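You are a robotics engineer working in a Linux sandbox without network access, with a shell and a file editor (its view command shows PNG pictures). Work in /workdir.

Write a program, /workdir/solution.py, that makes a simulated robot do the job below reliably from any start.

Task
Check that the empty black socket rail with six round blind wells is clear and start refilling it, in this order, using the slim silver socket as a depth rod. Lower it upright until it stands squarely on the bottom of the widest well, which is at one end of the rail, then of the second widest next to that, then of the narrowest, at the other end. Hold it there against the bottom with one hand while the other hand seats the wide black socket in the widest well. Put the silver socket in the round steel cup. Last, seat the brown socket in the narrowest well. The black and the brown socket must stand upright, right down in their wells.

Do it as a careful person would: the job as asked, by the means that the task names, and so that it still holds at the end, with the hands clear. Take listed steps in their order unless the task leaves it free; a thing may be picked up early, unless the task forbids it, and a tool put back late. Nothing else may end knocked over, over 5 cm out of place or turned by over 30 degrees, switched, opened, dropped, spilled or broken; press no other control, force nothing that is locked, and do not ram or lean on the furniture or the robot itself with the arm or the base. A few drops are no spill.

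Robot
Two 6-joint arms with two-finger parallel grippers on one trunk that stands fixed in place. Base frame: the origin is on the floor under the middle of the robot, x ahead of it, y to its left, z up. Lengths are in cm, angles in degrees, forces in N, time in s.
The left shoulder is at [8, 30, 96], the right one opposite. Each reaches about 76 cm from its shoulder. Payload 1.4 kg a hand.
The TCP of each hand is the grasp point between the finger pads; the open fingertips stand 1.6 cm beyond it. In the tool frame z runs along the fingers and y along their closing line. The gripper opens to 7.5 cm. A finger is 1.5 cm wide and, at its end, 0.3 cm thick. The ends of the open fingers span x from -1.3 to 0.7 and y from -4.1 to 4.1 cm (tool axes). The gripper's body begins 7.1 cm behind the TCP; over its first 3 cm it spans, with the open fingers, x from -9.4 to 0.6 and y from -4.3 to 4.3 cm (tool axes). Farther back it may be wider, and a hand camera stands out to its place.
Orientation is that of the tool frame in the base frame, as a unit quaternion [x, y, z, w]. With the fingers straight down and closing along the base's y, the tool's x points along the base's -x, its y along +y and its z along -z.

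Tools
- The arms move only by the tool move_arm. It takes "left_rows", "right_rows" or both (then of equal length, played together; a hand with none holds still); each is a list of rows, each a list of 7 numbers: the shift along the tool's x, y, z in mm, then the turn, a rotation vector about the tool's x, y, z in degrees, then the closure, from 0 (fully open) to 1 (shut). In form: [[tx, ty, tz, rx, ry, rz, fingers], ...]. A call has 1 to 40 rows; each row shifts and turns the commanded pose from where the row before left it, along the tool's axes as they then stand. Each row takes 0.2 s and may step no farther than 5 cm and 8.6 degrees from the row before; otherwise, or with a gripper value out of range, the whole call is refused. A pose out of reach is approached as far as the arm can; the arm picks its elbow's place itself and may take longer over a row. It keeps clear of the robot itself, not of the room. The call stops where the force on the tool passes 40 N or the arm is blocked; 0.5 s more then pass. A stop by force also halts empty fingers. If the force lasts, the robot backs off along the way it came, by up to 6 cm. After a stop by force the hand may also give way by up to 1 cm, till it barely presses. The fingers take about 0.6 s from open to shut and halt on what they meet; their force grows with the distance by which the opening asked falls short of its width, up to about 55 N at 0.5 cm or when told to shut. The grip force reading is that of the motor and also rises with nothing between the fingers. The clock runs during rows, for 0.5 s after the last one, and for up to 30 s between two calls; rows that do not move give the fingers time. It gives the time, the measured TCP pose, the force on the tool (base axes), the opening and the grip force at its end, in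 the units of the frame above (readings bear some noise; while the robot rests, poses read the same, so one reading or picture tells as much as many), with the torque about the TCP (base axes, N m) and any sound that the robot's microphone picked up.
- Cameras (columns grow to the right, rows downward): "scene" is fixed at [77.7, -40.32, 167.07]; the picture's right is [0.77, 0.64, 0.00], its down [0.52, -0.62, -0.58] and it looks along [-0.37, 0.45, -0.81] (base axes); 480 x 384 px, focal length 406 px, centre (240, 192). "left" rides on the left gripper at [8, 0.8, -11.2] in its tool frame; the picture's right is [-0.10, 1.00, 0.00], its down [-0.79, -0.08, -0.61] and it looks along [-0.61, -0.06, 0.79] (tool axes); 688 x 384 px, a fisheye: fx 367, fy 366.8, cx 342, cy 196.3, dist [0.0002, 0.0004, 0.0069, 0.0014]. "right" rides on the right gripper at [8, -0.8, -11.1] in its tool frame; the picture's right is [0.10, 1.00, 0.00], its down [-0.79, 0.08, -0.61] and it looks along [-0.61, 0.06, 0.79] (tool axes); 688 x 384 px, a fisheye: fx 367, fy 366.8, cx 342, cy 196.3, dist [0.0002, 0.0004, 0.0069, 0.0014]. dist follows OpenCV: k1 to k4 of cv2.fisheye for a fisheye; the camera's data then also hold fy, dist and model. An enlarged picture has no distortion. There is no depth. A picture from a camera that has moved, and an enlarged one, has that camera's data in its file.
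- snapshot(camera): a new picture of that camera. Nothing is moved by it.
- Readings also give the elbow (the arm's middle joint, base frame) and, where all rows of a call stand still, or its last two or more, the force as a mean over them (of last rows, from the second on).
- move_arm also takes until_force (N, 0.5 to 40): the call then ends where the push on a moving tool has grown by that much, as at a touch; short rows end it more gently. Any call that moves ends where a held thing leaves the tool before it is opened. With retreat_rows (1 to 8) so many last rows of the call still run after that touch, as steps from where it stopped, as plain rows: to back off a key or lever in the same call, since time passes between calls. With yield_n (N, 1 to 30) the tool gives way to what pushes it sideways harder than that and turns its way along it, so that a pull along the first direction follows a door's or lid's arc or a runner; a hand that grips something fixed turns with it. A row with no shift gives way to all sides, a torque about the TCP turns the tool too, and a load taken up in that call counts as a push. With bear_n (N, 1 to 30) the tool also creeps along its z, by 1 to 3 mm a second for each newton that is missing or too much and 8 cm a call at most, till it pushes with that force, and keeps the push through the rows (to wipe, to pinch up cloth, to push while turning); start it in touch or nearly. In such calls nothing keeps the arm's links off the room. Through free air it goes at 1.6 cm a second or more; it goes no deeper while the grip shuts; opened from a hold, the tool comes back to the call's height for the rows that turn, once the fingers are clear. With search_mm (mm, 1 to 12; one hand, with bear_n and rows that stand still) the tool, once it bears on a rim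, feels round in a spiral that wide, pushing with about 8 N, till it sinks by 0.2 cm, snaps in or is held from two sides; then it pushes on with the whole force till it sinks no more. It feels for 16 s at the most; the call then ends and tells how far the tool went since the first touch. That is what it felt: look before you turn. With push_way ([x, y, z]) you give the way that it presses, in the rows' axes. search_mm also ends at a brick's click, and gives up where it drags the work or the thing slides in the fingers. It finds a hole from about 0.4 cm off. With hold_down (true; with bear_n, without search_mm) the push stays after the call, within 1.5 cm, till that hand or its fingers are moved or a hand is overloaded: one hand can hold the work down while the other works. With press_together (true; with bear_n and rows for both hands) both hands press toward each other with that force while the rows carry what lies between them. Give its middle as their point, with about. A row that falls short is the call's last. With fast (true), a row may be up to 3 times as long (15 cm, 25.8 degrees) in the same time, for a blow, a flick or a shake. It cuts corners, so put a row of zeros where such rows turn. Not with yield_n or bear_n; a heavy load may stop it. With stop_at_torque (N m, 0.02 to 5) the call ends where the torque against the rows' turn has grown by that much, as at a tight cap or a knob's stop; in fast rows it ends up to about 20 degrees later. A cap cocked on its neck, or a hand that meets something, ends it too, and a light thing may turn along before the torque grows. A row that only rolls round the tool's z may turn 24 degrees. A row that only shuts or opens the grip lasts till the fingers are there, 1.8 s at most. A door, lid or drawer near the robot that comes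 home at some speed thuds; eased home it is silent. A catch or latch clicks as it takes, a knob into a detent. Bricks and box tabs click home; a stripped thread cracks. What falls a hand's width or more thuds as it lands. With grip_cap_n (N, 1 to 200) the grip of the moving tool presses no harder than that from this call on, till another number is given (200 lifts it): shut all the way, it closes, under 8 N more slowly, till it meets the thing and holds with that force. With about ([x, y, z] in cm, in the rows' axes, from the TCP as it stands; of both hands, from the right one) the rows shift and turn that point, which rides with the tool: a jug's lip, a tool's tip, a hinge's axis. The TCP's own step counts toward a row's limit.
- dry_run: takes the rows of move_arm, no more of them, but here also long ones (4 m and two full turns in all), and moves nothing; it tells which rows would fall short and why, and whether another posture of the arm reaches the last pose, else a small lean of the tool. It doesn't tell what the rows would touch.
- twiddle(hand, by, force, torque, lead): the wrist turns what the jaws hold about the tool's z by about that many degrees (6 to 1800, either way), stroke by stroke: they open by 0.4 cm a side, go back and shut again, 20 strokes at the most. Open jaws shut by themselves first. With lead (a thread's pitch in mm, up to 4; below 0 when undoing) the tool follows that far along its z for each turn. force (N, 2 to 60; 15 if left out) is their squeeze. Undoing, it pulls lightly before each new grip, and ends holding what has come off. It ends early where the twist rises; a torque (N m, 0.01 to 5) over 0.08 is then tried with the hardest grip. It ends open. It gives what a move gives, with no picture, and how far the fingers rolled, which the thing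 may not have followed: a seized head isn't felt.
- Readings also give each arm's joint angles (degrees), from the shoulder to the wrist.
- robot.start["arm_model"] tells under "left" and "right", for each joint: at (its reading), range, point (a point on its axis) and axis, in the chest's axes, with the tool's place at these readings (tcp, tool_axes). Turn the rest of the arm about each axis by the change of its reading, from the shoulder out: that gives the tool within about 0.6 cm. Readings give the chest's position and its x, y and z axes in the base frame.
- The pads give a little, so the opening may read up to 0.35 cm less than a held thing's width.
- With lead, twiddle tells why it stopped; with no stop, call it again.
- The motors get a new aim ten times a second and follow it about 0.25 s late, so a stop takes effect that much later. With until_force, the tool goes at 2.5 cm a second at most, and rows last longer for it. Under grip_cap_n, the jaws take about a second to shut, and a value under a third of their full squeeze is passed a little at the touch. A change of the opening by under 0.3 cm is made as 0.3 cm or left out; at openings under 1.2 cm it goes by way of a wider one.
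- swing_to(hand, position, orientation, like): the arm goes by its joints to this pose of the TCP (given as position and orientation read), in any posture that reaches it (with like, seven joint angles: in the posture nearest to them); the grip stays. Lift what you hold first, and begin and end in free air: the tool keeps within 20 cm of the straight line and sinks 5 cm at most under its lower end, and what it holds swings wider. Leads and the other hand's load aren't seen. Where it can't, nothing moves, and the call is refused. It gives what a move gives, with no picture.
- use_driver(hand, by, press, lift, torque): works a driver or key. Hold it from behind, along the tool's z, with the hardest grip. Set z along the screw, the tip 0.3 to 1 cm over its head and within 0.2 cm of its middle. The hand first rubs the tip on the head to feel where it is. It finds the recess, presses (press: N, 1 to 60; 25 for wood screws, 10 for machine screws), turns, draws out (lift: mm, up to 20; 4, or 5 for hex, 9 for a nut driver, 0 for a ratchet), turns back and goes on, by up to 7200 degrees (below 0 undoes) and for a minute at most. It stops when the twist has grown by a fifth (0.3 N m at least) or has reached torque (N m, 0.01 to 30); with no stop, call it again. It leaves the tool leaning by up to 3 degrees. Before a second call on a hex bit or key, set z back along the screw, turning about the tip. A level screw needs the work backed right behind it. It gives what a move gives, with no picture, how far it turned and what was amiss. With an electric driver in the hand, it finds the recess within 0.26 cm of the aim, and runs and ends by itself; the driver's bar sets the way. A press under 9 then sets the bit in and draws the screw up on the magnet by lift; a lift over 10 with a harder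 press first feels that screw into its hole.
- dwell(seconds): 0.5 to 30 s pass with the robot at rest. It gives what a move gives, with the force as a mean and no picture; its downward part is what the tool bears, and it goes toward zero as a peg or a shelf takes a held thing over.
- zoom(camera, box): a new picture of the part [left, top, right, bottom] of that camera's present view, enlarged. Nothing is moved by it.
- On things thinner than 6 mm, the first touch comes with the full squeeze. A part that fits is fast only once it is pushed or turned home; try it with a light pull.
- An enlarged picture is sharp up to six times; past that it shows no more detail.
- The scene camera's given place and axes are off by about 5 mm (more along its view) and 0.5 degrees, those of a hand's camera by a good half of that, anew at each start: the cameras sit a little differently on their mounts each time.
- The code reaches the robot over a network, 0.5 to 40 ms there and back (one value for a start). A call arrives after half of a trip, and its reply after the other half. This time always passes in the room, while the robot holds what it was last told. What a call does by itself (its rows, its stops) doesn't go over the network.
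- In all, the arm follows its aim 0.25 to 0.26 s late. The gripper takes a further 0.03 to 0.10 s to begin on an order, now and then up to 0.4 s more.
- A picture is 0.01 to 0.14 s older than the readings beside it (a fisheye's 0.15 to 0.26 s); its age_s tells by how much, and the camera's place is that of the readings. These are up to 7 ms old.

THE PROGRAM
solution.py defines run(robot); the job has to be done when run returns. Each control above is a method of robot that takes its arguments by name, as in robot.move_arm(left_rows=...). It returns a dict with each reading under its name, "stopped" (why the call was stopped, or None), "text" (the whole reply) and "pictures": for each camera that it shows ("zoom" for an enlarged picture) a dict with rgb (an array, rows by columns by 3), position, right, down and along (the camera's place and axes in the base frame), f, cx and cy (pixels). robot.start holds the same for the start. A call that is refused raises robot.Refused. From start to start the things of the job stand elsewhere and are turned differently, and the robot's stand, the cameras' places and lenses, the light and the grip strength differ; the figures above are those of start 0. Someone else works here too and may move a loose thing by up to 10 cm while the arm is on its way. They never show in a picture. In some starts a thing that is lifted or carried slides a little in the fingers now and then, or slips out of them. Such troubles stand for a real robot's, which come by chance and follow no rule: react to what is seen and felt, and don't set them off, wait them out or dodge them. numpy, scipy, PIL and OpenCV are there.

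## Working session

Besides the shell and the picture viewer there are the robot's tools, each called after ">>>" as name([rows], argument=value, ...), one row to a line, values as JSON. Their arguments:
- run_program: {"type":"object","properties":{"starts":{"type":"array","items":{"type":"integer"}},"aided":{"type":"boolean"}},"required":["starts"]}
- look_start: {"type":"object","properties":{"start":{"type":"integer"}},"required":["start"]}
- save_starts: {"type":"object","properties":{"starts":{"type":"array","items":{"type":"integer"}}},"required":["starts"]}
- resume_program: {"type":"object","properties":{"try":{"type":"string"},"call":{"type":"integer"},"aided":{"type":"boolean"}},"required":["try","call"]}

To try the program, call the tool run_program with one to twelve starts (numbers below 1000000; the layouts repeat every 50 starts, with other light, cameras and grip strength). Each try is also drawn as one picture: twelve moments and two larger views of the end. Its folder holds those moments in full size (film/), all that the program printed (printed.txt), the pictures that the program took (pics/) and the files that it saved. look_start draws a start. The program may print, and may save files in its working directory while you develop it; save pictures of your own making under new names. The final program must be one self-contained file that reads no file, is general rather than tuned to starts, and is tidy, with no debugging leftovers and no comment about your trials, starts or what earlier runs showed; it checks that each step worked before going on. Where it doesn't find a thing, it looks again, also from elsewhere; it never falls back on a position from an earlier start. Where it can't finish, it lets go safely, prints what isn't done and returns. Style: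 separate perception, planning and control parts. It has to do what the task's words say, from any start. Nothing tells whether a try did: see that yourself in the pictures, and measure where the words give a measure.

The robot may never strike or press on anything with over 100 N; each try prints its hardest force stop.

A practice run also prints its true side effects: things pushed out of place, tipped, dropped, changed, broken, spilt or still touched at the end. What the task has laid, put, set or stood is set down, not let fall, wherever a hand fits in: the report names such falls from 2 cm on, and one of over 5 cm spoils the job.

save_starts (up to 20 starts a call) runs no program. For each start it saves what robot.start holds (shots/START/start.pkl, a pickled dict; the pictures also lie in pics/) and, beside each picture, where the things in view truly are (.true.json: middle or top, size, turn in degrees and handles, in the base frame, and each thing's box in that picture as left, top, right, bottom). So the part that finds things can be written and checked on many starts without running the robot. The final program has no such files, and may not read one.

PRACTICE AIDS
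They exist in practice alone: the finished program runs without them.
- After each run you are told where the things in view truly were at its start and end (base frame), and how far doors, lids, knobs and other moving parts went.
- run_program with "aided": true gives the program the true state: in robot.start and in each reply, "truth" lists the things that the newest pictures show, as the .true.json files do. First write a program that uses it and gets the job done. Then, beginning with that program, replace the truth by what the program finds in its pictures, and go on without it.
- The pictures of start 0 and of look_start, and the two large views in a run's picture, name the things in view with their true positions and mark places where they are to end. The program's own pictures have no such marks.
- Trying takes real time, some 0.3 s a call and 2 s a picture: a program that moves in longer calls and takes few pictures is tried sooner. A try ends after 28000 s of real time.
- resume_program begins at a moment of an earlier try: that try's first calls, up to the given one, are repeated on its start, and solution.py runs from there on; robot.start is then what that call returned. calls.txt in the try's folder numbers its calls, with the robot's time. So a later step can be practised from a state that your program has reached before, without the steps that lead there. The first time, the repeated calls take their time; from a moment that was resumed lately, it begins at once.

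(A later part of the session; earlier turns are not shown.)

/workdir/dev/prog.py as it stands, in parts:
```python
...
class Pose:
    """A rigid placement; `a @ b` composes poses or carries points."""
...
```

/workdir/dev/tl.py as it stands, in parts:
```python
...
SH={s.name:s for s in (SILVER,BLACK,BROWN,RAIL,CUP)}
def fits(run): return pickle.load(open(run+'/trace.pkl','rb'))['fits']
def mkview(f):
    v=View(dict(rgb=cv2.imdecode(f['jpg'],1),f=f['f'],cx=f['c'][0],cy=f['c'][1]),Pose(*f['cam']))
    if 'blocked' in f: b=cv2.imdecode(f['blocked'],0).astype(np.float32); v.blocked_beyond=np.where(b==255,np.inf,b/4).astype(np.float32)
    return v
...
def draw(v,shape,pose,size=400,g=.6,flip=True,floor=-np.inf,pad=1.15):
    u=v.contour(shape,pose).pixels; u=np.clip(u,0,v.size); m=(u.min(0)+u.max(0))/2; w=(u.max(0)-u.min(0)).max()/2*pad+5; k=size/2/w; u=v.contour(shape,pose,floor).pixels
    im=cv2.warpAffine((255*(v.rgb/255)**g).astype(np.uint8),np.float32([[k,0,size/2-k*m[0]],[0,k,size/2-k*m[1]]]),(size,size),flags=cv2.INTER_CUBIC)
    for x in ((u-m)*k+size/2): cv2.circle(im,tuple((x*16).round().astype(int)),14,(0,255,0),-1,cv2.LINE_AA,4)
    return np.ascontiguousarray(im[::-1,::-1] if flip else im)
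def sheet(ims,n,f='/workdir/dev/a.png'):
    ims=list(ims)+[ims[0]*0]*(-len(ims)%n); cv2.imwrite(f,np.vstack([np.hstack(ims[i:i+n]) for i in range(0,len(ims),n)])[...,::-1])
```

```bash
cd /workdir && for s in 0; do echo == $s; grep -vE "settle|ramp" runs/022_start$s/trace.txt | cut -c1-210 | sed -n 8,140p; done
```

```text
== 0
  plan silver socket [45.76  3.02 86.  ] cost 0.17 tilt 24 slant -0 bite 2.1
   20 sight l silver sc 0.79 sh 1.00 ppc  36 tipz 98.91 d [-0.75  0.31 -0.12] [ 0.2  1.2 -0. ] err [-0.75  0.31 -0.12] [ 0.5  1.1 -0.2] 
  plan silver socket [45.76  3.02 86.  ] cost 0.17 tilt 24 slant -0 bite 2.1
   23 sight l silver sc 0.84 sh 1.00 ppc  74 tipz 94.61 d [ 0.07 -0.02 -0.08] [-0.1  0.3 -0. ] err [-0.67  0.29 -0.2 ] [ 0.7  1.3 -0.3] 
   25 sight l silver sc 0.82 sh 1.00 ppc  85 tipz 92.55 d [ 0.01 -0.01 -0.01] [ 0.   0.1 -0. ] err [-0.66  0.28 -0.21] [ 0.7  1.4 -0.3] 
   27 sight l silver sc 0.82 sh 1.00 ppc  85 tipz 90.18 d [-0.05 -0.01 -0.04] [ 0. -0.  0.] err [-0.71  0.27 -0.26] [ 0.7  1.4 -0.3] 
   29 sight l silver sc 0.81 sh 1.00 ppc  90 tipz 89.52 d [ 0.05  0.02 -0.  ] [-0.1 -0.   0. ] err [-0.65  0.29 -0.26] [ 0.7  1.3 -0.3] 
   30 sight l silver sc 0.80 sh 1.00 ppc  96 tipz 89.52 d [ 0.  0. -0.] [-0.  0. -0.] err [-0.65  0.29 -0.26] [ 0.7  1.3 -0.3] 
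   34 grip  l silver sc 0.89/0.90 mer 0.70/0.71 sh 0.79 w 1.37 foot [1.5  0.   4.42] d [-0.01  0.05  0.  ] 0.5 lean 0.3 true 0 est-true [ 0.04 -0.04  0.06]
 35 END pick left t=40.9 silver socket [46.4  3.2 90.8] 0 rel [-3.03 11.65  2.3 ] silver [-3.03 11.65  2.3 ] 0 
TOPPLED silver socket {'name': 'deep socket', 'centre': [43.4, 3.9, 86.7], 'size': [1.5, 1.5, 5.0], 'yaw': -94.0, 'tilt': 90, 'foot_top_z': [85.8, 87.7]}
   58 find socket rail (array([57.45, -0.06, 86.  ]), array([ 0., -0.,  1.])) true [58.   0.  87.1] 0 -120.0 sc 0.81 sh 1.00 next 0.57
   58 find steel cup (array([ 68.4, -20.1,  86. ]), array([0., 0., 1.])) true [ 68.9 -20.3  88.5] 0 89.0 sc 0.67 sh 1.00 next 0.27
   58 find black socket (array([51.59, 23.56, 87.5 ]), array([-0., -0.,  1.])) true [52.3 23.8 87.5] 0 153.0 sc 0.67 sh 1.00 next 0.35
   58 find brown socket (array([43.08, -3.23, 88.  ]), array([-0., -0.,  1.])) true [43.5 -3.1 88. ] 0 81.0 sc 0.69 sh 1.00 next 0.46
   58 find silver socket (array([43.  ,  3.64, 86.77]), array([ 1.  , -0.07,  0.  ])) true [43.4  3.9 86.7] 90 -94.0 sc 0.57 sh 1.00 next 0.47
  plan silver socket [40.51  3.82 86.77] (inf, None)
  shunt (array([43.02,  3.95, 87.96]), array([44.54,  4.56, 87.96]), 'turn 76 tilt 20')
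   61 sight l silver sc 0.57 sh 1.00 ppc  32 tipz 97.35 d [-0.06  0.4   0.95] [0.1 1.4 0.2] err [-0.11  0.83  0.82] [ 1.7  0.8 -0.9] 
   65 sight l silver sc 0.50 sh 1.00 ppc  61 tipz 91.74 d [-0.16  0.09 -0.05] [-0.  -0.7  0.4] err [-0.27  0.92  0.77] [ 1.   0.8 -1. ] 
   68 sight l silver sc 0.56 sh 1.00 ppc  81 tipz 89.28 d [-0.21 -0.07 -0.24] [ 0.   0.4 -0.3] err [-0.46  0.85  0.54] [ 1.4  0.8 -0.8] 
   70 sight l silver sc 0.56 sh 1.00 ppc  88 tipz 87.64 d [-0.   -0.03 -0.18] [-0.  -0.3  0.3] err [-0.49  0.81  0.35] [ 1.1  0.8 -1. ] 
   76 sight l silver sc 0.57 sh 1.00 ppc  91 tipz 87.14 d [-0.08 -0.08  0.06] [-0.  -0.2  0.1] err [-0.56  0.73  0.41] [ 0.9  0.8 -1. ] 
   82 sight l silver sc 0.57 sh 1.00 ppc  92 tipz 87.10 d [-0.02 -0.07  0.04] [-0.  -0.3  0.2] err [-0.57  0.67  0.45] [ 0.6  0.8 -1.1] 
   89 grip  l silver sc 0.61/0.71 mer 0.45/0.51 sh 0.75 w 4.88 foot [ 0.55 -2.47  0.97] d [ 0.24 -0.13 -0.48] 1.8 lean 89.2 true 89 est-true [-0.04  0.2   0.67]
 90 END pick left t=123.7 silver socket [43.3  4.  88.6] 89 rel [-3.89 14.73  0.1 ] silver [-3.89 14.73  0.1 ] 89 
  103 sink l 12 calls load [-0.38  0.21 -1.01] miss [-0.03  0.06 -0.49] 0.4
106 END let_down left t=147.8 silver socket [44.9  5.3 86.7] 90 rel [-1.96 13.99 -1.8 ] silver [-1.96 13.99 -1.8 ] 90 
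  123 find socket rail (array([57.45, -0.07, 86.  ]), array([ 0., -0.,  1.])) true [58.   0.  87.1] 0 -120.0 sc 0.81 sh 1.00 next 0.58
  123 find steel cup (array([ 68.42, -20.11,  86.  ]), array([0., 0., 1.])) true [ 68.9 -20.3  88.5] 0 89.0 sc 0.66 sh 1.00 next 0.27
  123 find black socket (array([51.59, 23.55, 87.5 ]), array([-0., -0.,  1.])) true [52.3 23.8 87.5] 0 153.0 sc 0.68 sh 1.00 next 0.36
  123 find brown socket (array([43.08, -3.23, 88.  ]), array([ 0., -0.,  1.])) true [43.5 -3.1 88. ] 0 81.0 sc 0.69 sh 1.00 next 0.45
  123 find silver socket (array([44.39,  4.96, 86.77]), array([-0.32, -0.95, -0.  ])) true [44.9  5.3 86.7] 90 -19.0 sc 0.78 sh 1.00 next 0.78
  plan silver socket [45.19  7.32 86.77] (inf, None)
  shunt (array([44.28,  4.99, 87.97]), array([45.77, 12.02, 87.97]), 'turn 21 tilt 10')
  125 sight l silver sc 0.78 sh 1.00 ppc  33 tipz 95.53 d [ 0.    0.61 -0.43] [ 0.  -0.  -0.1] err [-0.7   0.19  0.13] [ 0.6  0.8 -0.9] 
  128 sight l silver sc 0.72 sh 1.00 ppc  68 tipz 91.61 d [ 0.12 -0.07 -0.22] [ 0.1 -0.   0.1] err [-0.58  0.13 -0.09] [ 0.6  0.8 -1. ] 
  130 sight l silver sc 0.78 sh 1.00 ppc  85 tipz 89.66 d [-0.04 -0.17  0.01] [ 0.  -0.  -0.4] err [-0.61 -0.04 -0.08] [ 0.6  0.8 -0.6] 
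  136 sight l silver sc 0.83 sh 1.00 ppc  85 tipz 87.63 d [-0.04  0.   -0.09] [-0.  0.  0.] err [-0.66 -0.04 -0.17] [ 0.7  0.8 -0.7] 
  138 sight l silver sc 0.85 sh 1.00 ppc  95 tipz 87.01 d [ 0.03  0.03 -0.  ] [-0.1  0.  -0. ] err [-0.63 -0.02 -0.17] [ 0.7  0.8 -0.7] 
  139 sight l silver sc 0.86 sh 1.00 ppc 100 tipz 87.00 d [ 0.   -0.   -0.01] [ 0. -0. -0.] err [-0.62 -0.02 -0.18] [ 0.7  0.8 -0.6] 
  142 grip  l silver sc 0.68/0.67 mer 0.47/0.47 sh 0.70 w 4.88 foot [-0.01  2.48  1.49] d [-0.05  0.    0.05] 0.3 lean 90.1 true 90 est-true [ 0.22 -0.1  -0.01]
143 END pick left t=204.4 silver socket [44.8  5.3 88.7] 90 rel [-2.01 14.08  0.2 ] silver [-2.01 14.08  0.2 ] 90 
  158 sink l 14 calls load [-0.28  0.14 -1.02] miss [ 0.01 -0.05  0.22] 0.1
161 END let_down left t=226.9 silver socket [46.4 11.9 86.7] 90 rel [ 4.51 16.   -1.8 ] silver [ 4.51 16.   -1.8 ] 90 
  177 find socket rail (array([57.45, -0.07, 86.  ]), array([ 0., -0.,  1.])) true [58.   0.  87.1] 0 -120.0 sc 0.82 sh 1.00 next 0.57
  177 find steel cup (array([ 68.4, -20.1,  86. ]), array([0., 0., 1.])) true [ 68.9 -20.3  88.5] 0 89.0 sc 0.67 sh 1.00 next 0.24
  177 find black socket (array([51.59, 23.56, 87.5 ]), array([-0., -0.,  1.])) true [52.3 23.8 87.5] 0 153.0 sc 0.68 sh 1.00 next 0.36
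  177 find brown socket (array([43.08, -3.23, 88.  ]), array([ 0., -0.,  1.])) true [43.5 -3.1 88. ] 0 81.0 sc 0.69 sh 1.00 next 0.45
  177 find silver socket (array([45.79, 11.55, 86.77]), array([-0.61, -0.79, -0.  ])) true [46.4 11.9 86.7] 90 -39.0 sc 0.79 sh 1.00 next 0.70
  plan silver socket [47.32 13.52 86.77] cost 0.92 tilt 36 slant 79 bite 3.8
  plan silver socket [47.32 13.52 86.77] cost 0.92 tilt 36 slant 79 bite 3.8
  179 sight l silver sc 0.52 sh 1.00 ppc  35 tipz 95.55 d [-0.66 -0.34 -0.67] [-1.6  1.2  0.9] err [-0.52  0.22 -0.39] [ 1.3 -1.1 -1.4] 
  plan silver socket [47.32 13.52 86.77] cost 0.92 tilt 36 slant 79 bite 3.8
  182 sight l silver sc 0.66 sh 1.00 ppc  68 tipz 92.62 d [-0.07 -0.05  0.09] [ 0.8 -0.6 -0.2] err [-0.57  0.19 -0.29] [ 1.2 -0.2 -1.3] 
  184 sight l silver sc 0.66 sh 1.00 ppc  83 tipz 90.31 d [0.05 0.01 0.01] [ 0.1 -0.1  0.1] err [-0.52  0.2  -0.29] [ 1.2 -0.  -1.3] 
  186 sight l silver sc 0.72 sh 1.00 ppc  86 tipz 88.06 d [0.06 0.01 0.01] [ 0.1 -0.1  0.2] err [-0.47  0.21 -0.27] [ 1.3  0.1 -1.4] 
  189 sight l silver sc 0.76 sh 1.00 ppc  94 tipz 87.15 d [-0.04 -0.07 -0.01] [ 0. -0. -0.] err [-0.51  0.14 -0.28] [ 1.3  0.2 -1.4] 
  190 sight l silver sc 0.75 sh 1.00 ppc 100 tipz 87.15 d [-0.    0.   -0.01] [-0.  0.  0.] err [-0.51  0.14 -0.29] [ 1.3  0.2 -1.4] 
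  194 grip  l silver sc 0.67/0.67 mer 0.51/0.51 sh 0.77 w 1.4 foot [ 2.81 -0.04  3.62] d [ 0.02 -0.03  0.02] 0.8 lean 89.8 true 89 est-true [ 0.13 -0.12  0.14]
195 END pick left t=281.1 silver socket [46.4 11.7 88.8] 89 rel [ 4.33 15.9   0.3 ] silver [ 4.33 15.9   0.3 ] 89 
  199 grip  l silver sc 0.85/0.86 mer 0.64/0.65 sh 0.76 w 1.4 foot [ 2.8  -0.02  3.64] d [-0.01  0.02  0.02] 0.3 lean 1.0 true 3 est-true [ 1.07 -0.17  0.62]
  210 sink l 11 calls load [-0.59  0.32 -1.  ] miss [-0.3   0.14 -0.53] 1.1
  215 sight l silver sc 0.84 sh 1.00 ppc  54 tipz 92.16 d [-0.03 -0.12 -0.58] [1.9 0.9 0. ] err [ 0.06 -0.68 -0.38] [ 0.5  1.7 -0.2] 
216 END stand left t=310.5 silver socket [47.4 14.3 88.5] 0 rel [ 7.08 16.33  0.  ] silver [ 7.08 16.33  0.  ] 0 
  230 find socket rail (array([57.45, -0.07, 86.  ]), array([ 0., -0.,  1.])) true [58.   0.  87.1] 0 -120.0 sc 0.81 sh 1.00 next 0.57
  230 find steel cup (array([ 68.38, -20.07,  86.  ]), array([ 0., -0.,  1.])) true [ 68.9 -20.3  88.5] 0 89.0 sc 0.68 sh 1.00 next 0.26
  230 find black socket (array([51.59, 23.55, 87.5 ]), array([-0., -0.,  1.])) true [52.3 23.8 87.5] 0 153.0 sc 0.67 sh 1.00 next 0.38
  230 find brown socket (array([43.08, -3.23, 88.  ]), array([ 0., -0.,  1.])) true [43.5 -3.1 88. ] 0 81.0 sc 0.69 sh 1.00 next 0.46
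  230 find silver socket (array([46.73, 14.01, 88.5 ]), array([0., 0., 1.])) true [47.4 14.3 88.5] 0 142.0 sc 0.68 sh 1.00 next 0.44
RESULT silver socket [47.4 14.3 88.5] 0
MISHAP 231 RESULT silver socket [47.4 14.3 88.5] 0
  plan brown socket [43.08 -3.23 86.  ] cost 0.67 tilt 24 slant 0 bite 1.9
  233 sight r brown  sc 0.56 sh 1.00 ppc  35 tipz 97.85 d [-0.25 -1.41 -0.44] [-1.3  3.1  0. ] err [-0.25 -1.41 -0.44] [-0.6  3.3  0.3] 
  plan brown socket [43.08 -3.23 86.  ] cost 0.67 tilt 24 slant 0 bite 1.9
  236 sight r brown  sc 0.54 sh 1.00 ppc  74 tipz 93.95 d [-0.18  0.14 -0.1 ] [ 0.2 -0.  -0. ] err [-0.38 -1.27 -0.58] [-0.8  3.2  0.3] 
  238 sight r brown  sc 0.55 sh 1.00 ppc  87 tipz 91.58 d [-0.03  0.12 -0.  ] [0.  0.1 0. ] err [-0.42 -1.14 -0.58] [-0.8  3.2  0.4] 
  240 sight r brown  sc 0.52 sh 1.00 ppc  91 tipz 89.57 d [-0.07  0.14 -0.02] [ 0. -0. -0.] err [-0.5  -1.01 -0.6 ] [-0.8  3.2  0.4] 
  242 sight r brown  sc 0.53 sh 1.00 ppc  96 tipz 88.79 d [ 0.03 -0.02  0.  ] [-0.1 -0.1 -0. ] err [-0.48 -1.02 -0.59] [-0.7  3.2  0.3] 
  243 sight r brown  sc 0.54 sh 1.00 ppc 104 tipz 88.78 d [ 0.    0.   -0.01] [0.1 0.  0. ] err [-0.47 -1.02 -0.6 ] [-0.8  3.2  0.4] 
  247 grip  r brown  sc 0.62/0.62 mer 0.47/0.47 sh 0.77 w 2.18 foot [1.22 0.01 3.74] d [-0.04  0.    0.03] 0.6 lean 0.4 true 1 est-true [ 0.13 -0.09  0.05]
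248 END pick right t=354.9 brown socket [43.4 -3.2 89.7] 1 rel [-10.07  11.04   1.7 ] silver [ 7.08 16.33  0.  ] 0 
TOPPLED brown socket {'name': 'wrench socket', 'centre': [41.5, -5.7, 87.1], 'size': [2.3, 2.2, 4.0], 'yaw': -61.0, 'tilt': 90, 'foot_top_z': [85.7, 88.5]}
  270 find socket rail (array([57.45, -0.06, 86.  ]), array([ 0., -0.,  1.])) true [58.   0.  87.1] 0 -120.0 sc 0.80 sh 1.00 next 0.58
  270 find steel cup (array([ 68.39, -20.09,  86.  ]), array([0., 0., 1.])) true [ 68.9 -20.3  88.5] 0 89.0 sc 0.67 sh 1.00 next 0.27
  270 find black socket (array([51.59, 23.56, 87.5 ]), array([-0., -0.,  1.])) true [52.3 23.8 87.5] 0 153.0 sc 0.69 sh 1.00 next 0.33
  270 find brown socket None true [41.5 -5.7 87.1] 90 -61.0 sc 0.48 sh 1.00 next 0.40
  270 find silver socket (array([46.73, 14.02, 88.5 ]), array([0., 0., 1.])) true [47.4 14.3 88.5] 0 142.0 sc 0.68 sh 1.00 next 0.33
  273 find brown socket (array([41.44, -4.71, 87.15]), array([0.86, 0.52, 0.  ])) true [41.5 -5.7 87.1] 90 -61.0 sc 0.53 sh 1.00 next 0.51
  plan brown socket [39.73 -5.75 87.15] (inf, None)
  shunt (array([41.5 , -4.8 , 88.35]), array([44.69, -7.48, 88.35]), 'turn 106 tilt 10')
  276 sight r brown  sc 0.47 sh 1.00 ppc  35 tipz 96.60 d [-0.75  0.5  -0.01] [-1.6  2.6 -2.3] err [-0.13  0.1  -0.2 ] [-3.1  2.   3. ] 
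  280 sight r brown  sc 0.43 sh 1.00 ppc  63 tipz 91.97 d [ 0.03 -0.44 -0.01] [-0.2  0.3  0.6] err [-0.1  -0.34 -0.21] [-3.6  2.   2.5] 
  282 sight r brown  sc 0.38 sh 1.00 ppc  89 tipz 90.49 d [0. 0. 0.] [0. 0. 0.] err [-0.1  -0.34 -0.21] [-3.6  2.   2.5] FAIL
282 END pick right t=443.5 silver socket [47.4 14.3 88.5] 0 rel [ 7.08 16.33  0.  ] silver [ 7.08 16.33  0.  ] 0 EXC
MISHAP 282 recover: the brown socket is not where it was
  296 find socket rail (array([57.44, -0.06, 86.  ]), array([ 0., -0.,  1.])) true [58.   0.  87.1] 0 -120.0 sc 0.82 sh 1.00 next 0.58
  296 find steel cup (array([ 68.41, -20.09,  86.  ]), array([0., 0., 1.])) true [ 68.9 -20.3  88.5] 0 89.0 sc 0.66 sh 1.00 next 0.26
  296 find black socket (array([51.59, 23.56, 87.5 ]), array([-0., -0.,  1.])) true [52.3 23.8 87.5] 0 153.0 sc 0.67 sh 1.00 next 0.46
  296 find brown socket None true [41.5 -5.7 87.1] 90 -61.0 sc 0.45 sh 1.00 next 0.41
  296 find silver socket (array([46.74, 14.02, 88.5 ]), array([0., 0., 1.])) true [47.4 14.3 88.5] 0 142.0 sc 0.70 sh 1.00 next 0.39
  299 find brown socket (array([41.82, -3.1 , 87.15]), array([0.86, 0.51, 0.  ])) true [41.5 -5.7 87.1] 90 -61.0 sc 0.69 sh 1.00 next 0.61
  plan brown socket [40.1  -4.11 87.15] (inf, None)
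  shunt (array([41.98, -3.37, 88.31]), array([43.86, -6.68, 88.31]), 'turn 104 tilt 20')
  302 sight r brown  sc 0.49 sh 1.00 ppc  34 tipz 96.99 d [1.43 1.65 0.52] [-2.5  4.2  1.4] err [1.35 1.46 0.37] [-7.2  1.1  1.9] 
  306 sight r brown  sc 0.34 sh 1.00 ppc  65 tipz 91.84 d [0. 0. 0.] [0. 0. 0.] err [1.36 1.42 0.48] [-7.2  1.1  1.9] FAIL
306 END pick right t=521.9 silver socket [47.4 14.3 88.5] 0 rel [ 7.08 16.33  0.  ] silver [ 7.08 16.33  0.  ] 0 EXC
MISHAP 306 recover: the brown socket is not where it was
  321 find socket rail (array([57.45, -0.06, 86.  ]), array([ 0., -0.,  1.])) true [58.   0.  87.1] 0 -120.0 sc 0.82 sh 1.00 next 0.57
  321 find steel cup (array([ 68.37, -20.08,  86.  ]), array([ 0., -0.,  1.])) true [ 68.9 -20.3  88.5] 0 89.0 sc 0.68 sh 1.00 next 0.27
  321 find black socket (array([51.59, 23.56, 87.5 ]), array([-0., -0.,  1.])) true [52.3 23.8 87.5] 0 153.0 sc 0.67 sh 1.00 next 0.52
  321 find brown socket None true [41.5 -5.7 87.1] 90 -61.0 sc 0.45 sh 1.00 next 0.50
  321 find silver socket (array([46.73, 14.01, 88.5 ]), array([0., 0., 1.])) true [47.4 14.3 88.5] 0 142.0 sc 0.69 sh 1.00 next 0.34
  324 find brown socket (array([42.33, -3.16, 87.15]), array([0.84, 0.54, 0.  ])) true [41.5 -5.7 87.1] 90 -61.0 sc 0.65 sh 1.00 next 0.62
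  plan brown socket [40.64 -4.24 87.15] (inf, None)
  shunt (array([42.24, -3.22, 88.35]), array([44.42, -6.96, 88.35]), 'turn 88 tilt 10')
  327 sight r brown  sc 0.58 sh 1.00 ppc  38 tipz 97.22 d [0.42 1.27 0.81] [-2.6  4.1 -0. ] err [1.34 0.49 0.98] [-4.3  5.5  0.9] 
  332 sight r brown  sc 0.50 sh 1.00 ppc  71 tipz 90.84 d [-0.51  0.62 -0.83] [ 0.4 -0.7  0.4] err [0.78 1.1  0.22] [-4.4  4.7  0.6] 
  335 sight r brown  sc 0.51 sh 1.00 ppc  91 tipz 89.71 d [-0.04  0.15 -0.04] [-0.   0.1  0. ] err [0.74 1.24 0.19] [-4.4  4.7  0.6] 
  338 sight r brown  sc 0.48 sh 1.00 ppc 104 tipz 87.79 d [-0.1   0.14 -0.12] [ 0.1 -0.2  0. ] err [0.65 1.38 0.08] [-4.4  4.5  0.6] 
  340 sight r brown  sc 0.48 sh 1.00 ppc 115 tipz 87.21 d [-0.01  0.05 -0.03] [ 0.1 -0.1 -0. ] err [0.63 1.44 0.05] [-4.4  4.4  0.6] 
  343 sight r brown  sc 0.41 sh 1.00 ppc 115 tipz 87.23 d [0. 0. 0.] [0. 0. 0.] err [0.64 1.43 0.04] [-4.4  4.4  0.6] FAIL
343 END pick right t=600.5 silver socket [47.4 14.3 88.5] 0 rel [ 7.08 16.33  0.  ] silver [ 7.08 16.33  0.  ] 0 EXC
MISHAP 343 recover: the brown socket is not where it was
RESULT brown socket [41.5 -5.7 87.1] 90
MISHAP 348 RESULT brown socket [41.5 -5.7 87.1] 90
  plan black socket [51.59 23.56 86.  ] cost 0.30 tilt 24 slant 0 bite 1.9
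  350 sight l black  sc 0.65 sh 1.00 ppc  36 tipz 97.63 d [-1.    0.64  0.41] [-0.9 -0.8 -0. ] err [-0.97  0.01 -0.06] [ 1.2  0.7 -0.6] 
  plan black socket [51.59 23.56 86.  ] cost 0.30 tilt 24 slant 0 bite 1.9
  354 sight l black  sc 0.66 sh 1.00 ppc  74 tipz 92.68 d [ 0.06 -0.18 -0.09] [0.2 0.1 0. ] err [-0.92 -0.15 -0.13] [ 1.   0.9 -0.5] 
  356 sight l black  sc 0.66 sh 1.00 ppc  91 tipz 90.89 d [ 0.02 -0.01  0.04] [-0.1 -0.1 -0. ] err [-0.9  -0.16 -0.1 ] [ 1.1  0.8 -0.5] 
  358 sight l black  sc 0.61 sh 1.00 ppc  94 tipz 88.60 d [-0.03 -0.06  0.04] [0.1 0.3 0. ] err [-0.93 -0.23 -0.06] [ 1.   1.1 -0.5] 
  360 sight l black  sc 0.61 sh 1.00 ppc 103 tipz 87.83 d [ 0.01 -0.03 -0.02] [-0.2 -0.1 -0. ] err [-0.93 -0.26 -0.08] [ 1.1  1.  -0.5] 
```

View /workdir/runs/022_start0/film.png

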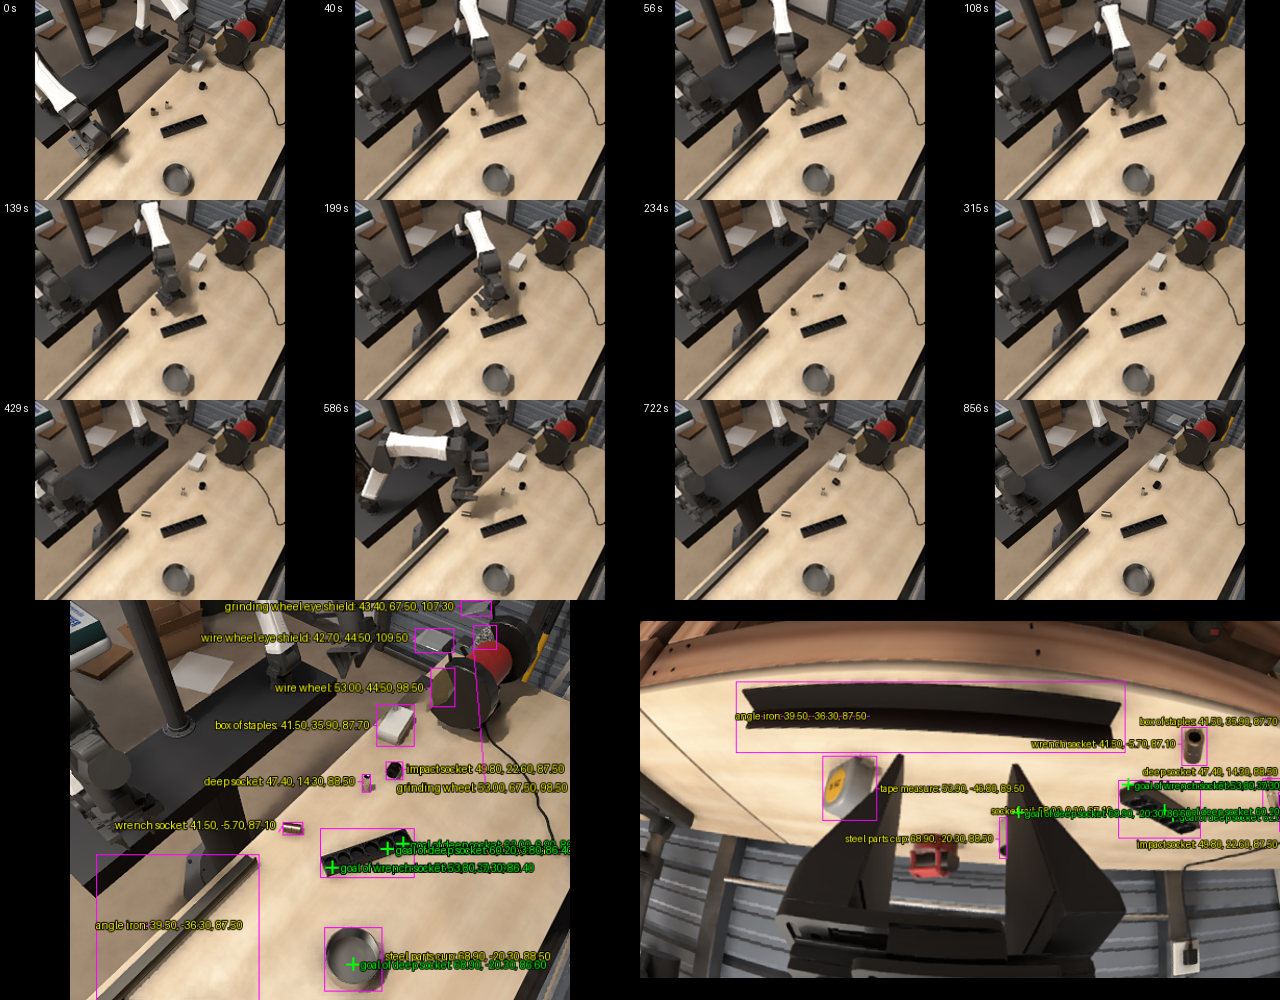

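```bash
cd /workdir && cat dev/tl.py; F='settle|ramp|find (socket|steel)|mount'; grep -vE "$F" runs/022_start0/trace.txt | sed -n '/TOPPLED black/,$p' | grep -vE "find (brown|silver)" | sed -E 's/array//g; s/  +/ /g' | cut -c1-170
```

```text
import sys,pickle,time,glob; sys.path.insert(0,'/workdir/dev'); from prog import *
np.set_printoptions(suppress=True,precision=2,linewidth=200)
N={'silver socket':'deep socket','black socket':'impact socket','brown socket':'wrench socket','socket rail':'socket rail','steel cup':'steel parts cup'}
SH={s.name:s for s in (SILVER,BLACK,BROWN,RAIL,CUP)}
def fits(run): return pickle.load(open(run+'/trace.pkl','rb'))['fits']
def mkview(f):
    v=View(dict(rgb=cv2.imdecode(f['jpg'],1),f=f['f'],cx=f['c'][0],cy=f['c'][1]),Pose(*f['cam']))
    if 'blocked' in f: b=cv2.imdecode(f['blocked'],0).astype(np.float32); v.blocked_beyond=np.where(b==255,np.inf,b/4).astype(np.float32)
    return v
def mkbelief(f): p,R,c,pv=f['belief']; return Belief(Pose(p,R),c,pv)
def truepose(f,name=None):
    t=f['truth'][N[name or f['shape']]]; return Pose([*t['centre'][:2],86],yaw(t['yaw']+180))
def draw(v,shape,pose,size=400,g=.6,flip=True,floor=-np.inf,pad=1.15):
    u=v.contour(shape,pose).pixels; u=np.clip(u,0,v.size); m=(u.min(0)+u.max(0))/2; w=(u.max(0)-u.min(0)).max()/2*pad+5; k=size/2/w; u=v.contour(shape,pose,floor).pixels
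    im=cv2.warpAffine((255*(v.rgb/255)**g).astype(np.uint8),np.float32([[k,0,size/2-k*m[0]],[0,k,size/2-k*m[1]]]),(size,size),flags=cv2.INTER_CUBIC)
    for x in ((u-m)*k+size/2): cv2.circle(im,tuple((x*16).round().astype(int)),14,(0,255,0),-1,cv2.LINE_AA,4)
    return np.ascontiguousarray(im[::-1,::-1] if flip else im)
def sheet(ims,n,f='/workdir/dev/a.png'):
    ims=list(ims)+[ims[0]*0]*(-len(ims)%n); cv2.imwrite(f,np.vstack([np.hstack(ims[i:i+n]) for i in range(0,len(ims),n)])[...,::-1])
TOPPLED black socket {'name': 'impact socket', 'centre': [49.0, 24.2, 87.5], 'size': [3.2, 3.0, 3.0], 'yaw': 81.0, 'tilt': 90, 'foot_top_z': [85.5, 89.5]}
 386 find black socket (([48.31, 23.87, 87.59]), ([-0.99, 0.15, -0. ])) true [49. 24.2 87.5] 90 81.0 sc 0.66 sh 1.00 next 0.59
 plan black socket [49.79 23.64 87.59] (inf, None)
 shunt (([48. , 23.91, 88.75]), ([49.5 , 24. , 88.75]), 'turn 74 tilt 20')
 389 sight l black sc 0.67 sh 1.00 ppc 32 tipz 97.39 d [-0.55 0.04 0.17] [-0. -0.2 0. ] err [-1.11 -0.11 0.17] [ 0.6 0.5 -0.3] 
 392 sight l black sc 0.60 sh 1.00 ppc 65 tipz 93.00 d [ 0.15 -0.03 -0.07] [0. 0.2 0.2] err [-0.96 -0.13 0.11] [ 0.6 0.6 -0.5] 
 394 sight l black sc 0.60 sh 1.00 ppc 81 tipz 90.56 d [ 0.07 0.02 -0.05] [0. 0.1 0.1] err [-0.9 -0.11 0.06] [ 0.5 0.7 -0.6] 
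 397 sight l black sc 0.57 sh 1.00 ppc 87 tipz 88.21 d [ 0.02 0.02 -0.04] [0. 0.1 0. ] err [-0.88 -0.09 0.02] [ 0.5 0.8 -0.6] 
 399 sight l black sc 0.56 sh 1.00 ppc 98 tipz 87.84 d [-0.02 -0.05 0. ] [-0. -0. 0.] err [-0.89 -0.14 0.03] [ 0.5 0.8 -0.7] 
 400 sight l black sc 0.56 sh 1.00 ppc 103 tipz 87.84 d [-0. 0. 0.] [0. 0. 0.] err [-0.9 -0.14 0.03] [ 0.5 0.8 -0.7] 
 !! 403 stopped in row 4 (left hand): the held thing left the tool; the commanded pose is now the measured one 
403 END pick left t=687.3 black socket [48.5 24.1 87.5] 90 rel [16.12 20.28 0. ] silver [ 7.08 16.33 0. ] 0 EXC
MISHAP 403 recover: the left arm stopped: stopped in row 4 (left hand): the held thing left the tool; the commanded pose is now the measured one
 419 find black socket (([47.77, 23.79, 87.59]), ([-0.99, 0.12, 0. ])) true [48.5 24.1 87.5] 90 82.0 sc 0.63 sh 1.00 next 0.43
 plan black socket [49.26 23.61 87.59] (inf, None)
 shunt (([47.45, 23.83, 88.75]), ([49.48, 23.85, 88.75]), 'turn 77 tilt 20')
 422 sight l black sc 0.68 sh 1.00 ppc 32 tipz 96.75 d [-0.57 -0.11 0.16] [0. 0.1 1. ] err [-1.1 -0.22 0.17] [-0.1 0.6 -1.3] 
 426 sight l black sc 0.62 sh 1.00 ppc 66 tipz 92.45 d [ 0.17 0.05 -0.08] [0. 0.1 0.3] err [-0.94 -0.15 0.09] [-0.2 0.6 -1.7] 
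 429 sight l black sc 0.59 sh 1.00 ppc 81 tipz 90.20 d [ 0.03 0.01 -0.05] [0. 0.1 0. ] err [-0.91 -0.13 0.03] [-0.2 0.8 -1.7] 
 431 sight l black sc 0.57 sh 1.00 ppc 90 tipz 88.61 d [ 0.04 -0. 0.01] [ 0. 0. -0.1] err [-0.87 -0.13 0.04] [-0.1 0.8 -1.6] 
 434 sight l black sc 0.58 sh 1.00 ppc 95 tipz 87.77 d [-0.02 -0.06 -0. ] [ 0. 0.1 -0.1] err [-0.89 -0.19 0.03] [-0.1 0.9 -1.6] 
 435 sight l black sc 0.57 sh 1.00 ppc 103 tipz 87.77 d [-0. 0. 0.] [-0. -0. 0.] err [-0.89 -0.19 0.04] [-0.1 0.9 -1.6] 
 439 grip l black sc 0.58/0.58 mer 0.33/0.33 sh 0.56 w 3.1 foot [-1.3 -0. 1.86] d [ 0.02 -0.07 -0.01] 0.2 lean 89.2 true 89 est-true [ 0.01 -0.11 0.15]
440 END pick left t=742.1 black socket [48.4 24. 89.2] 89 rel [15.98 20.31 1.7 ] silver [ 7.08 16.33 0. ] 0 
 451 sink l 9 calls load [-0.34 0.06 -0.95] miss [ 0.02 -0.02 0.11] 0.4
454 END let_down left t=764.6 black socket [49.8 22.6 87.5] 90 rel [15.47 18.4 0. ] silver [ 7.08 16.33 0. ] 0 
 470 find black socket (([49.2 , 22.33, 87.59]), ([-0.11, 0.99, 0. ])) true [49.8 22.6 87.5] 90 6.0 sc 0.72 sh 1.00 next 0.61
 plan black socket [49.36 20.84 87.59] cost 0.72 tilt 42 slant -75 bite 1.4
 plan black socket [49.36 20.84 87.59] cost 0.72 tilt 42 slant -75 bite 1.4
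 472 sight l black sc 0.69 sh 1.00 ppc 36 tipz 96.42 d [-0.82 0.29 -0.49] [-0.3 -0. -0. ] err [-0.48 -0.05 0.29] [-0.1 1.2 -1.6] 
 plan black socket [49.36 20.84 87.59] cost 0.72 tilt 42 slant -75 bite 1.4
 476 sight l black sc 0.71 sh 1.00 ppc 83 tipz 92.34 d [-0. -0.21 -0.03] [ 0.2 0. -0.2] err [-0.49 -0.26 0.26] [-0.3 1. -1.4] 
 482 sight l black sc 0.68 sh 1.00 ppc 103 tipz 91.55 d [ 0.02 -0.49 0.33] [ 0.1 0. -0.4] err [-0.47 -0.74 0.57] [-0.5 0.9 -1.1] 
 !! 484 stopped in row 4 (left hand): the arm was blocked (forearm on something outside); the commanded pose is now the measured one 
484 END pick left t=818.3 silver socket [47.4 14.3 88.5] 0 rel [ 7.08 16.33 0. ] silver [ 7.08 16.33 0. ] 0 EXC
MISHAP 484 recover: the left arm stopped: stopped in row 4 (left hand): the arm was blocked (forearm on something outside); the commanded pose is now the measured one
 499 find black socket (([49.2 , 22.34, 87.59]), ([-0.11, 0.99, 0. ])) true [49.8 22.6 87.5] 90 6.0 sc 0.70 sh 1.00 next 0.60
 !! 500 stopped in row 11 (left hand): the arm was blocked (forearm on something outside); the commanded pose is now the measured one 
MISHAP 500 recover: the left arm stopped: stopped in row 11 (left hand): the arm was blocked (forearm on something outside); the commanded pose is now the measured one
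RESULT black socket [49.8 22.6 87.5] 90
MISHAP 503 RESULT black socket [49.8 22.6 87.5] 90
```

```bash
cd /workdir && for s in 2 3; do echo == $s; grep -E "TOPPLED|find (black|brown|silver).* 90 |find.*None|shunt|plan|MISHAP|END|FAIL|!!" runs/022_start$s/trace.txt | sed -E "s/array//g; s/  +/ /g; s/ rel .*//; s/'name.*'centre'//; s/'size': \[[^]]*\], //; s/, 'foot.*//" | uniq | cut -c1-150; done
```

```text
== 2
 plan silver socket [39.45 4.71 86. ] cost 0.42 tilt 24 slant -0 bite 2.1
 20 sight l silver sc 0.41 sh 1.00 ppc 42 tipz 98.44 d [0. 0. 0.] [0. 0. 0.] err [0. 0. 0.] [0. 0. 0.] FAIL
 20 END pick left t=28.6 silver socket [39.6 3.5 88.5] 0
MISHAP 20 Mishap: the silver socket is not where it was.
 plan silver socket [39.45 4.71 86. ] cost 0.42 tilt 24 slant -0 bite 2.1
 51 END pick left t=70.2 silver socket [39.5 3.5 90.3] 0
 !! 55 None w: [-1.7, -29.99, 120.6]
 !! 56 None 9.99, 120.6]
TOPPLED silver socket {: [-32.6, 41.8, 2.5], 'yaw': -161.0, 'tilt': 180
 73 find silver socket None true [-32.6 41.8 2.5] 180 -161.0 sc 0.47 sh 1.00 next 0.46
 plan silver socket [ 67.6 -42.53 86.77] (inf, None)
 shunt None
 77 END pick left t=145.8 silver socket [-32.6 41.8 2.5] 180
MISHAP 77 recover: the left hand has no way to take the silver socket
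 90 find silver socket None true [-32.6 41.8 2.5] 180 -161.0 sc 0.47 sh 1.00 next 0.45
 plan silver socket [62.13 5.04 86.77] (inf, None)
 shunt None
 94 END pick left t=204.8 silver socket [-32.6 41.8 2.5] 180
MISHAP 94 recover: the left hand has no way to take the silver socket
 107 find silver socket None true [-32.6 41.8 2.5] 180 -161.0 sc 0.47 sh 1.00 next 0.46
 110 find silver socket None true [-32.6 41.8 2.5] 180 -161.0 sc 0.51 sh 1.00 next 0.60
 113 find silver socket None true [-32.6 41.8 2.5] 180 -161.0 sc 0.52 sh 1.00 next 0.49
 116 find silver socket None true [-32.6 41.8 2.5] 180 -161.0 sc 0.49 sh 1.00 next 0.50
 129 find silver socket None true [-32.6 41.8 2.5] 180 -161.0 sc 0.52 sh 1.00 next 0.46
 142 find silver socket None true [-32.6 41.8 2.5] 180 -161.0 sc 0.52 sh 1.00 next 0.48
MISHAP 142 recover: not to be seen: silver socket
MISHAP 144 RESULT silver socket [-32.6 41.8 2.5] 180
 plan brown socket [42.24 -1.6 86. ] cost 0.34 tilt 24 slant 0 bite 1.9
165 END pick right t=385.6 brown socket [42.3 -2.8 89.6] 1
TOPPLED brown socket {: [39.4, -5.3, 87.1], 'yaw': -73.0, 'tilt': 90
 187 find brown socket (([39.15, -4.27, 87.15]), ([-0.95, -0.31, 0. ])) true [39.4 -5.3 87.1] 90 -73.0 sc 0.56 sh 1.00 next 0.49
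 187 find silver socket None true [-32.6 41.8 2.5] 180 -161.0 sc 0.33 sh 1.00 next 0.33
 plan brown socket [41.05 -3.64 87.15] (inf, None)
 shunt (([38.85, -4.37, 88.31]), ([43.53, -2.81, 88.31]), 'turn 58 tilt 20')
209 END pick right t=455.3 brown socket [39.5 -5.4 89.2] 90
224 END let_down right t=476.8 brown socket [42.4 -3.5 87.1] 90
 241 find brown socket (([42.23, -2.47, 87.15]), ([-0.76, 0.65, 0. ])) true [42.4 -3.5 87.1] 90 -131.0 sc 0.83 sh 1.00 next 0.69
 241 find silver socket None true [-32.6 41.8 2.5] 180 -161.0 sc 0.33 sh 1.00 next 0.29
 plan brown socket [43.75 -3.78 87.15] cost 0.87 tilt 42 slant -80 bite 2.7
 plan brown socket [43.75 -3.78 87.15] cost 0.72 tilt 42 slant -80 bite 2.7
268 END pick right t=543.9 silver socket [-32.6 41.8 2.5] 180
MISHAP 268 recover: the right hand did not get round the brown socket
 285 find brown socket (([42.24, -2.47, 87.15]), ([-0.76, 0.65, 0. ])) true [42.4 -3.5 87.1] 90 -131.0 sc 0.79 sh 1.00 next 0.66
 285 find silver socket None true [-32.6 41.8 2.5] 180 -161.0 sc 0.36 sh 1.00 next 0.33
 plan brown socket [43.75 -3.78 87.15] cost 0.72 tilt 42 slant -80 bite 2.7
316 END pick right t=619.4 brown socket [42.6 -3.8 89.4] 91
339 END stand right t=650.8 brown socket [43.2 -2.5 88. ] 0
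 353 find silver socket None true [-32.6 41.8 2.5] 180 -161.0 sc 0.39 sh 1.00 next 0.34
MISHAP 354 RESULT brown socket [43.2 -2.5 88. ] 0
 plan black socket [55.97 26.45 86. ] cost 0.30 tilt 24 slant 0 bite 1.9
379 END pick left t=705.4 black socket [55.8 25.1 89.7] 0
TOPPLED black socket {: [54.8, 21.5, 87.5], 'yaw': -44.0, 'tilt': 90
 403 find black socket (([55.05, 22.81, 87.59]), ([ 0.67, 0.74, -0. ])) true [54.8 21.5 87.5] 90 -44.0 sc 0.77 sh 1.00 next 0.71
 403 find silver socket None true [-32.6 41.8 2.5] 180 -161.0 sc 0.39 sh 1.00 next 0.34
 plan black socket [54.04 21.71 87.59] (inf, None)
 shunt (([54.82, 23.03, 88.75]), ([49.22, 23.59, 88.75]), 'turn 49 tilt 20')
422 END pick left t=775.4 black socket [54.5 21.5 89.2] 90
431 END let_down left t=789.3 black socket [50.5 23. 87.5] 90
 448 find black socket (([50.71, 24.27, 87.59]), ([-0.08, 1. , 0. ])) true [50.5 23. 87.5] 90 5.0 sc 0.72 sh 1.00 next 0.69
 448 find silver socket None true [-32.6 41.8 2.5] 180 -161.0 sc 0.39 sh 1.00 next 0.33
 plan black socket [50.83 22.78 87.59] cost 0.78 tilt 42 slant -79 bite 1.4
 plan black socket [50.83 22.78 87.59] cost 0.72 tilt 42 slant -79 bite 1.4
477 END pick left t=856.0 black socket [50.6 23.1 89.1] 91
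492 END stand left t=879.8 black socket [51.5 23.4 87.5] 179
MISHAP 492 recover: something is in the way of the black socket
 510 find silver socket None true [-32.6 41.8 2.5] 180 -161.0 sc 0.39 sh 1.00 next 0.32
MISHAP 514 RESULT black socket [ 29.3 30.1 101.1] 157
== 3
 plan silver socket [41.91 -1.62 86. ] cost 0.35 tilt 24 slant -0 bite 2.1
 42 END pick left t=48.0 silver socket [41.9 -1.4 90.3] 1
TOPPLED silver socket {: [38.4, -2.8, 86.7], 'yaw': 83.0, 'tilt': 90
 62 find black socket None true [39.1 3.1 87.5] 0 -121.0 sc 0.50 sh 1.00 next 0.39
 62 find silver socket (([27.63, -7.26, 86.77]), ([ 0.24, -0.97, 0. ])) true [38.4 -2.8 86.7] 90 83.0 sc 0.54 sh 1.00 next 0.41
 plan silver socket [27.02 -4.83 86.77] (inf, None)
 shunt None
 63 END pick left t=89.4 silver socket [38.4 -2.8 86.7] 90
MISHAP 63 recover: the left hand has no way to take the silver socket
 75 find silver socket None true [38.4 -2.8 86.7] 90 83.0 sc 0.42 sh 1.00 next 0.37
 78 find silver socket (([38.59, -3.63, 86.77]), ([ 1. , -0.08, 0. ])) true [38.4 -2.8 86.7] 90 83.0 sc 0.80 sh 1.00 next 0.76
 plan silver socket [36.1 -3.43 86.77] (inf, None)
 shunt (([38.61, -3.32, 87.96]), ([42.34, -4.45, 87.96]), 'turn 66 tilt 20')
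104 END pick left t=171.8 silver socket [38.4 -2.8 86.7] 90
MISHAP 104 recover: the left hand did not get round the silver socket
 120 find black socket None true [39.1 3.1 87.5] 0 -121.0 sc 0.39 sh 1.00 next 0.31
 120 find silver socket (([38.28, -2.74, 86.77]), ([-0.99, 0.11, -0. ])) true [38.3 -2.7 86.7] 90 84.0 sc 0.68 sh 1.00 next 0.43
 plan silver socket [40.77 -3.01 86.77] (inf, None)
 shunt (([38.32, -2.42, 87.96]), ([42.73, -4.06, 87.96]), 'turn 38 tilt 20')
142 END pick left t=229.4 silver socket [38.3 -2.9 89.1] 90
154 END let_down left t=245.3 silver socket [42.6 -4. 86.7] 90
 169 find silver socket (([42.58, -4.07, 86.77]), ([-0.85, -0.52, -0. ])) true [42.6 -4. 86.7] 90 122.0 sc 0.76 sh 1.00 next 0.54
 plan silver socket [44.72 -2.78 86.77] cost 1.48 tilt 42 slant 76 bite 3.7
 plan silver socket [44.72 -2.78 86.77] cost 2.01 tilt 42 slant 76 bite 3.7
190 END pick left t=300.7 silver socket [42.7 -4.2 89.1] 90
213 END stand left t=331.9 silver socket [42.2 -5.6 88.5] 0
MISHAP 226 RESULT silver socket [42.2 -5.6 88.5] 0
 plan brown socket [ 55.18 -22.42 86. ] cost 0.30 tilt 24 slant 0 bite 1.9
248 END pick right t=377.4 brown socket [ 55.5 -22.1 90.5] 0
TOPPLED brown socket {: [52.9, -21.2, 87.1], 'yaw': -120.0, 'tilt': 90
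 271 find brown socket None true [ 52.9 -21.2 87.1] 90 -120.0 sc 0.42 sh 1.00 next 0.40
 274 find brown socket (([ 53.88, -21.47, 87.15]), ([ 0.83, -0.55, 0. ])) true [ 52.9 -21.2 87.1] 90 -120.0 sc 0.68 sh 1.00 next 0.66
 plan brown socket [ 52.21 -20.37 87.15] (inf, None)
 shunt (([ 53.71, -21.74, 88.31]), ([ 43.01, -25.24, 88.31]), 'turn 64 tilt 20')
291 END pick right t=462.4 brown socket [ 52.7 -21.1 88.9] 89
305 END let_down right t=483.2 brown socket [ 43. -24. 87.1] 90
 320 find brown socket None true [ 43. -24. 87.1] 90 176.0 sc 0.46 sh 1.00 next 0.39
 323 find brown socket (([ 54.98, -13.75, 87.15]), ([ 0.54, 0.84, -0. ])) true [ 43. -24. 87.1] 90 176.0 sc 0.57 sh 1.00 next 0.52
 plan brown socket [ 53.89 -15.43 87.15] (inf, None)
 shunt (([ 54.7 , -14.18, 88.24]), ([ 44.59, -15.66, 88.24]), 'turn 127 tilt 30')
 326 sight r brown sc 0.66 sh 1.00 ppc 54 tipz 96.48 d [0. 0. 0.] [0. 0. 0.] err [ 0.96 -0.39 0.2 ] [ 1.9 -0.6 2.1] FAIL
326 END pick right t=546.3 silver socket [42.2 -5.6 88.5] 0
MISHAP 326 recover: the brown socket is not where it was
 338 find steel cup None true [ 54.6 -34.6 88.5] 0 76.0 sc 0.37 sh 1.00 next 0.20
 338 find brown socket None true [ 43. -24. 87.1] 90 176.0 sc 0.47 sh 1.00 next 0.44
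 341 find brown socket (([48.22, -0.89, 87.15]), ([ 0.59, 0.81, -0. ])) true [ 43. -24. 87.1] 90 176.0 sc 0.60 sh 0.80 next 0.45
 plan brown socket [47.04 -2.5 87.15] (inf, None)
 shunt (([47.66, -0.48, 88.13]), ([ 38.73, -11.51, 88.13]), 'turn 81 tilt 40')
 344 sight r brown sc 0.60 sh 1.00 ppc 36 tipz 96.35 d [0. 0. 0.] [0. 0. 0.] err [-0.29 -0.55 0.13] [ 1.2 -0.4 1.3] FAIL
344 END pick right t=600.6 silver socket [42.2 -5.6 88.5] 0
MISHAP 344 recover: the brown socket is not where it was
 356 find black socket None true [47. 0.4 87.5] 0 -116.0 sc 0.40 sh 1.00 next 0.39
 356 find brown socket (([44.99, -8.75, 87.15]), ([ 0.56, -0.83, -0. ])) true [ 43. -24. 87.1] 90 176.0 sc 0.53 sh 1.00 next 0.38
 356 find silver socket None true [42.2 -5.6 88.5] 0 147.0 sc 0.36 sh 1.00 next 0.35
 plan brown socket [43.86 -7.1 87.15] (inf, None)
 shunt (([45.04, -8.84, 88.35]), ([ 44.65, -12.04, 88.35]), 'turn 24 tilt 0')
 359 sight r brown sc 0.41 sh 0.51 ppc 32 tipz 96.53 d [0. 0. 0.] [0. 0. 0.] err [-0.25 -0.28 0.03] [ 0.7 -0.2 0.8] FAIL
359 END pick right t=633.0 silver socket [42.2 -5.6 88.5] 0
MISHAP 359 recover: the brown socket is not where it was
MISHAP 361 RESULT brown socket [ 43. -24. 87.1] 90
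 plan black socket [47.02 0.25 86. ] cost 0.00 tilt 24 slant 0 bite 1.9
382 END pick left t=657.8 black socket [46.8 0.6 89.2] 1
TOPPLED black socket {: [44.3, 3.3, 87.5], 'yaw': -83.0, 'tilt': 90
 403 find black socket (([ 54.33, -12.25, 87.59]), ([-0.51, -0.86, 0. ])) true [44.3 3.3 87.5] 90 -83.0 sc 0.57 sh 1.00 next 0.52
 403 find brown socket None true [ 43. -24. 87.1] 90 176.0 sc 0.33 sh 1.00 next 0.24
 403 find silver socket None true [42.2 -5.6 88.5] 0 147.0 sc 0.39 sh 1.00 next 0.35
 plan black socket [ 55.1 -10.96 87.59] (inf, None)
 shunt None
404 END pick left t=702.5 silver socket [42.2 -5.6 88.5] 0
MISHAP 404 recover: the left hand has no way to take the black socket
 416 find black socket (([ 54.37, -12.19, 87.59]), ([-0.51, -0.86, 0. ])) true [44.3 3.3 87.5] 90 -83.0 sc 0.58 sh 1.00 next 0.51
 416 find brown socket None true [ 43. -24. 87.1] 90 176.0 sc 0.32 sh 1.00 next 0.27
 plan black socket [ 55.12 -10.9 87.59] (inf, None)
 shunt None
416 END pick left t=704.8 silver socket [42.2 -5.6 88.5] 0
MISHAP 416 recover: the left hand has no way to take the black socket
 428 find black socket (([ 54.37, -12.19, 87.59]), ([-0.51, -0.86, -0. ])) true [44.3 3.3 87.5] 90 -83.0 sc 0.59 sh 1.00 next 0.51
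 428 find brown socket None true [ 43. -24. 87.1] 90 176.0 sc 0.35 sh 1.00 next 0.25
 plan black socket [ 55.12 -10.89 87.59] (inf, None)
 shunt None
428 END pick left t=727.6 silver socket [42.2 -5.6 88.5] 0
MISHAP 428 recover: the left hand has no way to take the black socket
MISHAP 429 RESULT black socket [44.3 3.3 87.5] 90
```

```bash
cd /workdir && cat > dev/v14.py <<'E'
from tl import *
ims=[]
for run,ns in (('runs/022_start0',(61,68,82,125,130,276,280,282,302,306,327,335,343)),('runs/022_start2',(20,)),('runs/022_start3',(326,))):
    for f in fits(run):
        if f['n'] in ns and f['kind']=='sight':
            im=draw(mkview(f),SH[f['shape']],Pose(*f['pose']),size=260,pad=1.6)
            cv2.putText(im,f"{run[-1]}:{f['n']}",(4,16),0,0.55,(255,255,0),1); ims.append(im)
sheet(ims,5)
E
python3 dev/v14.py
```

```text
(no output)
```

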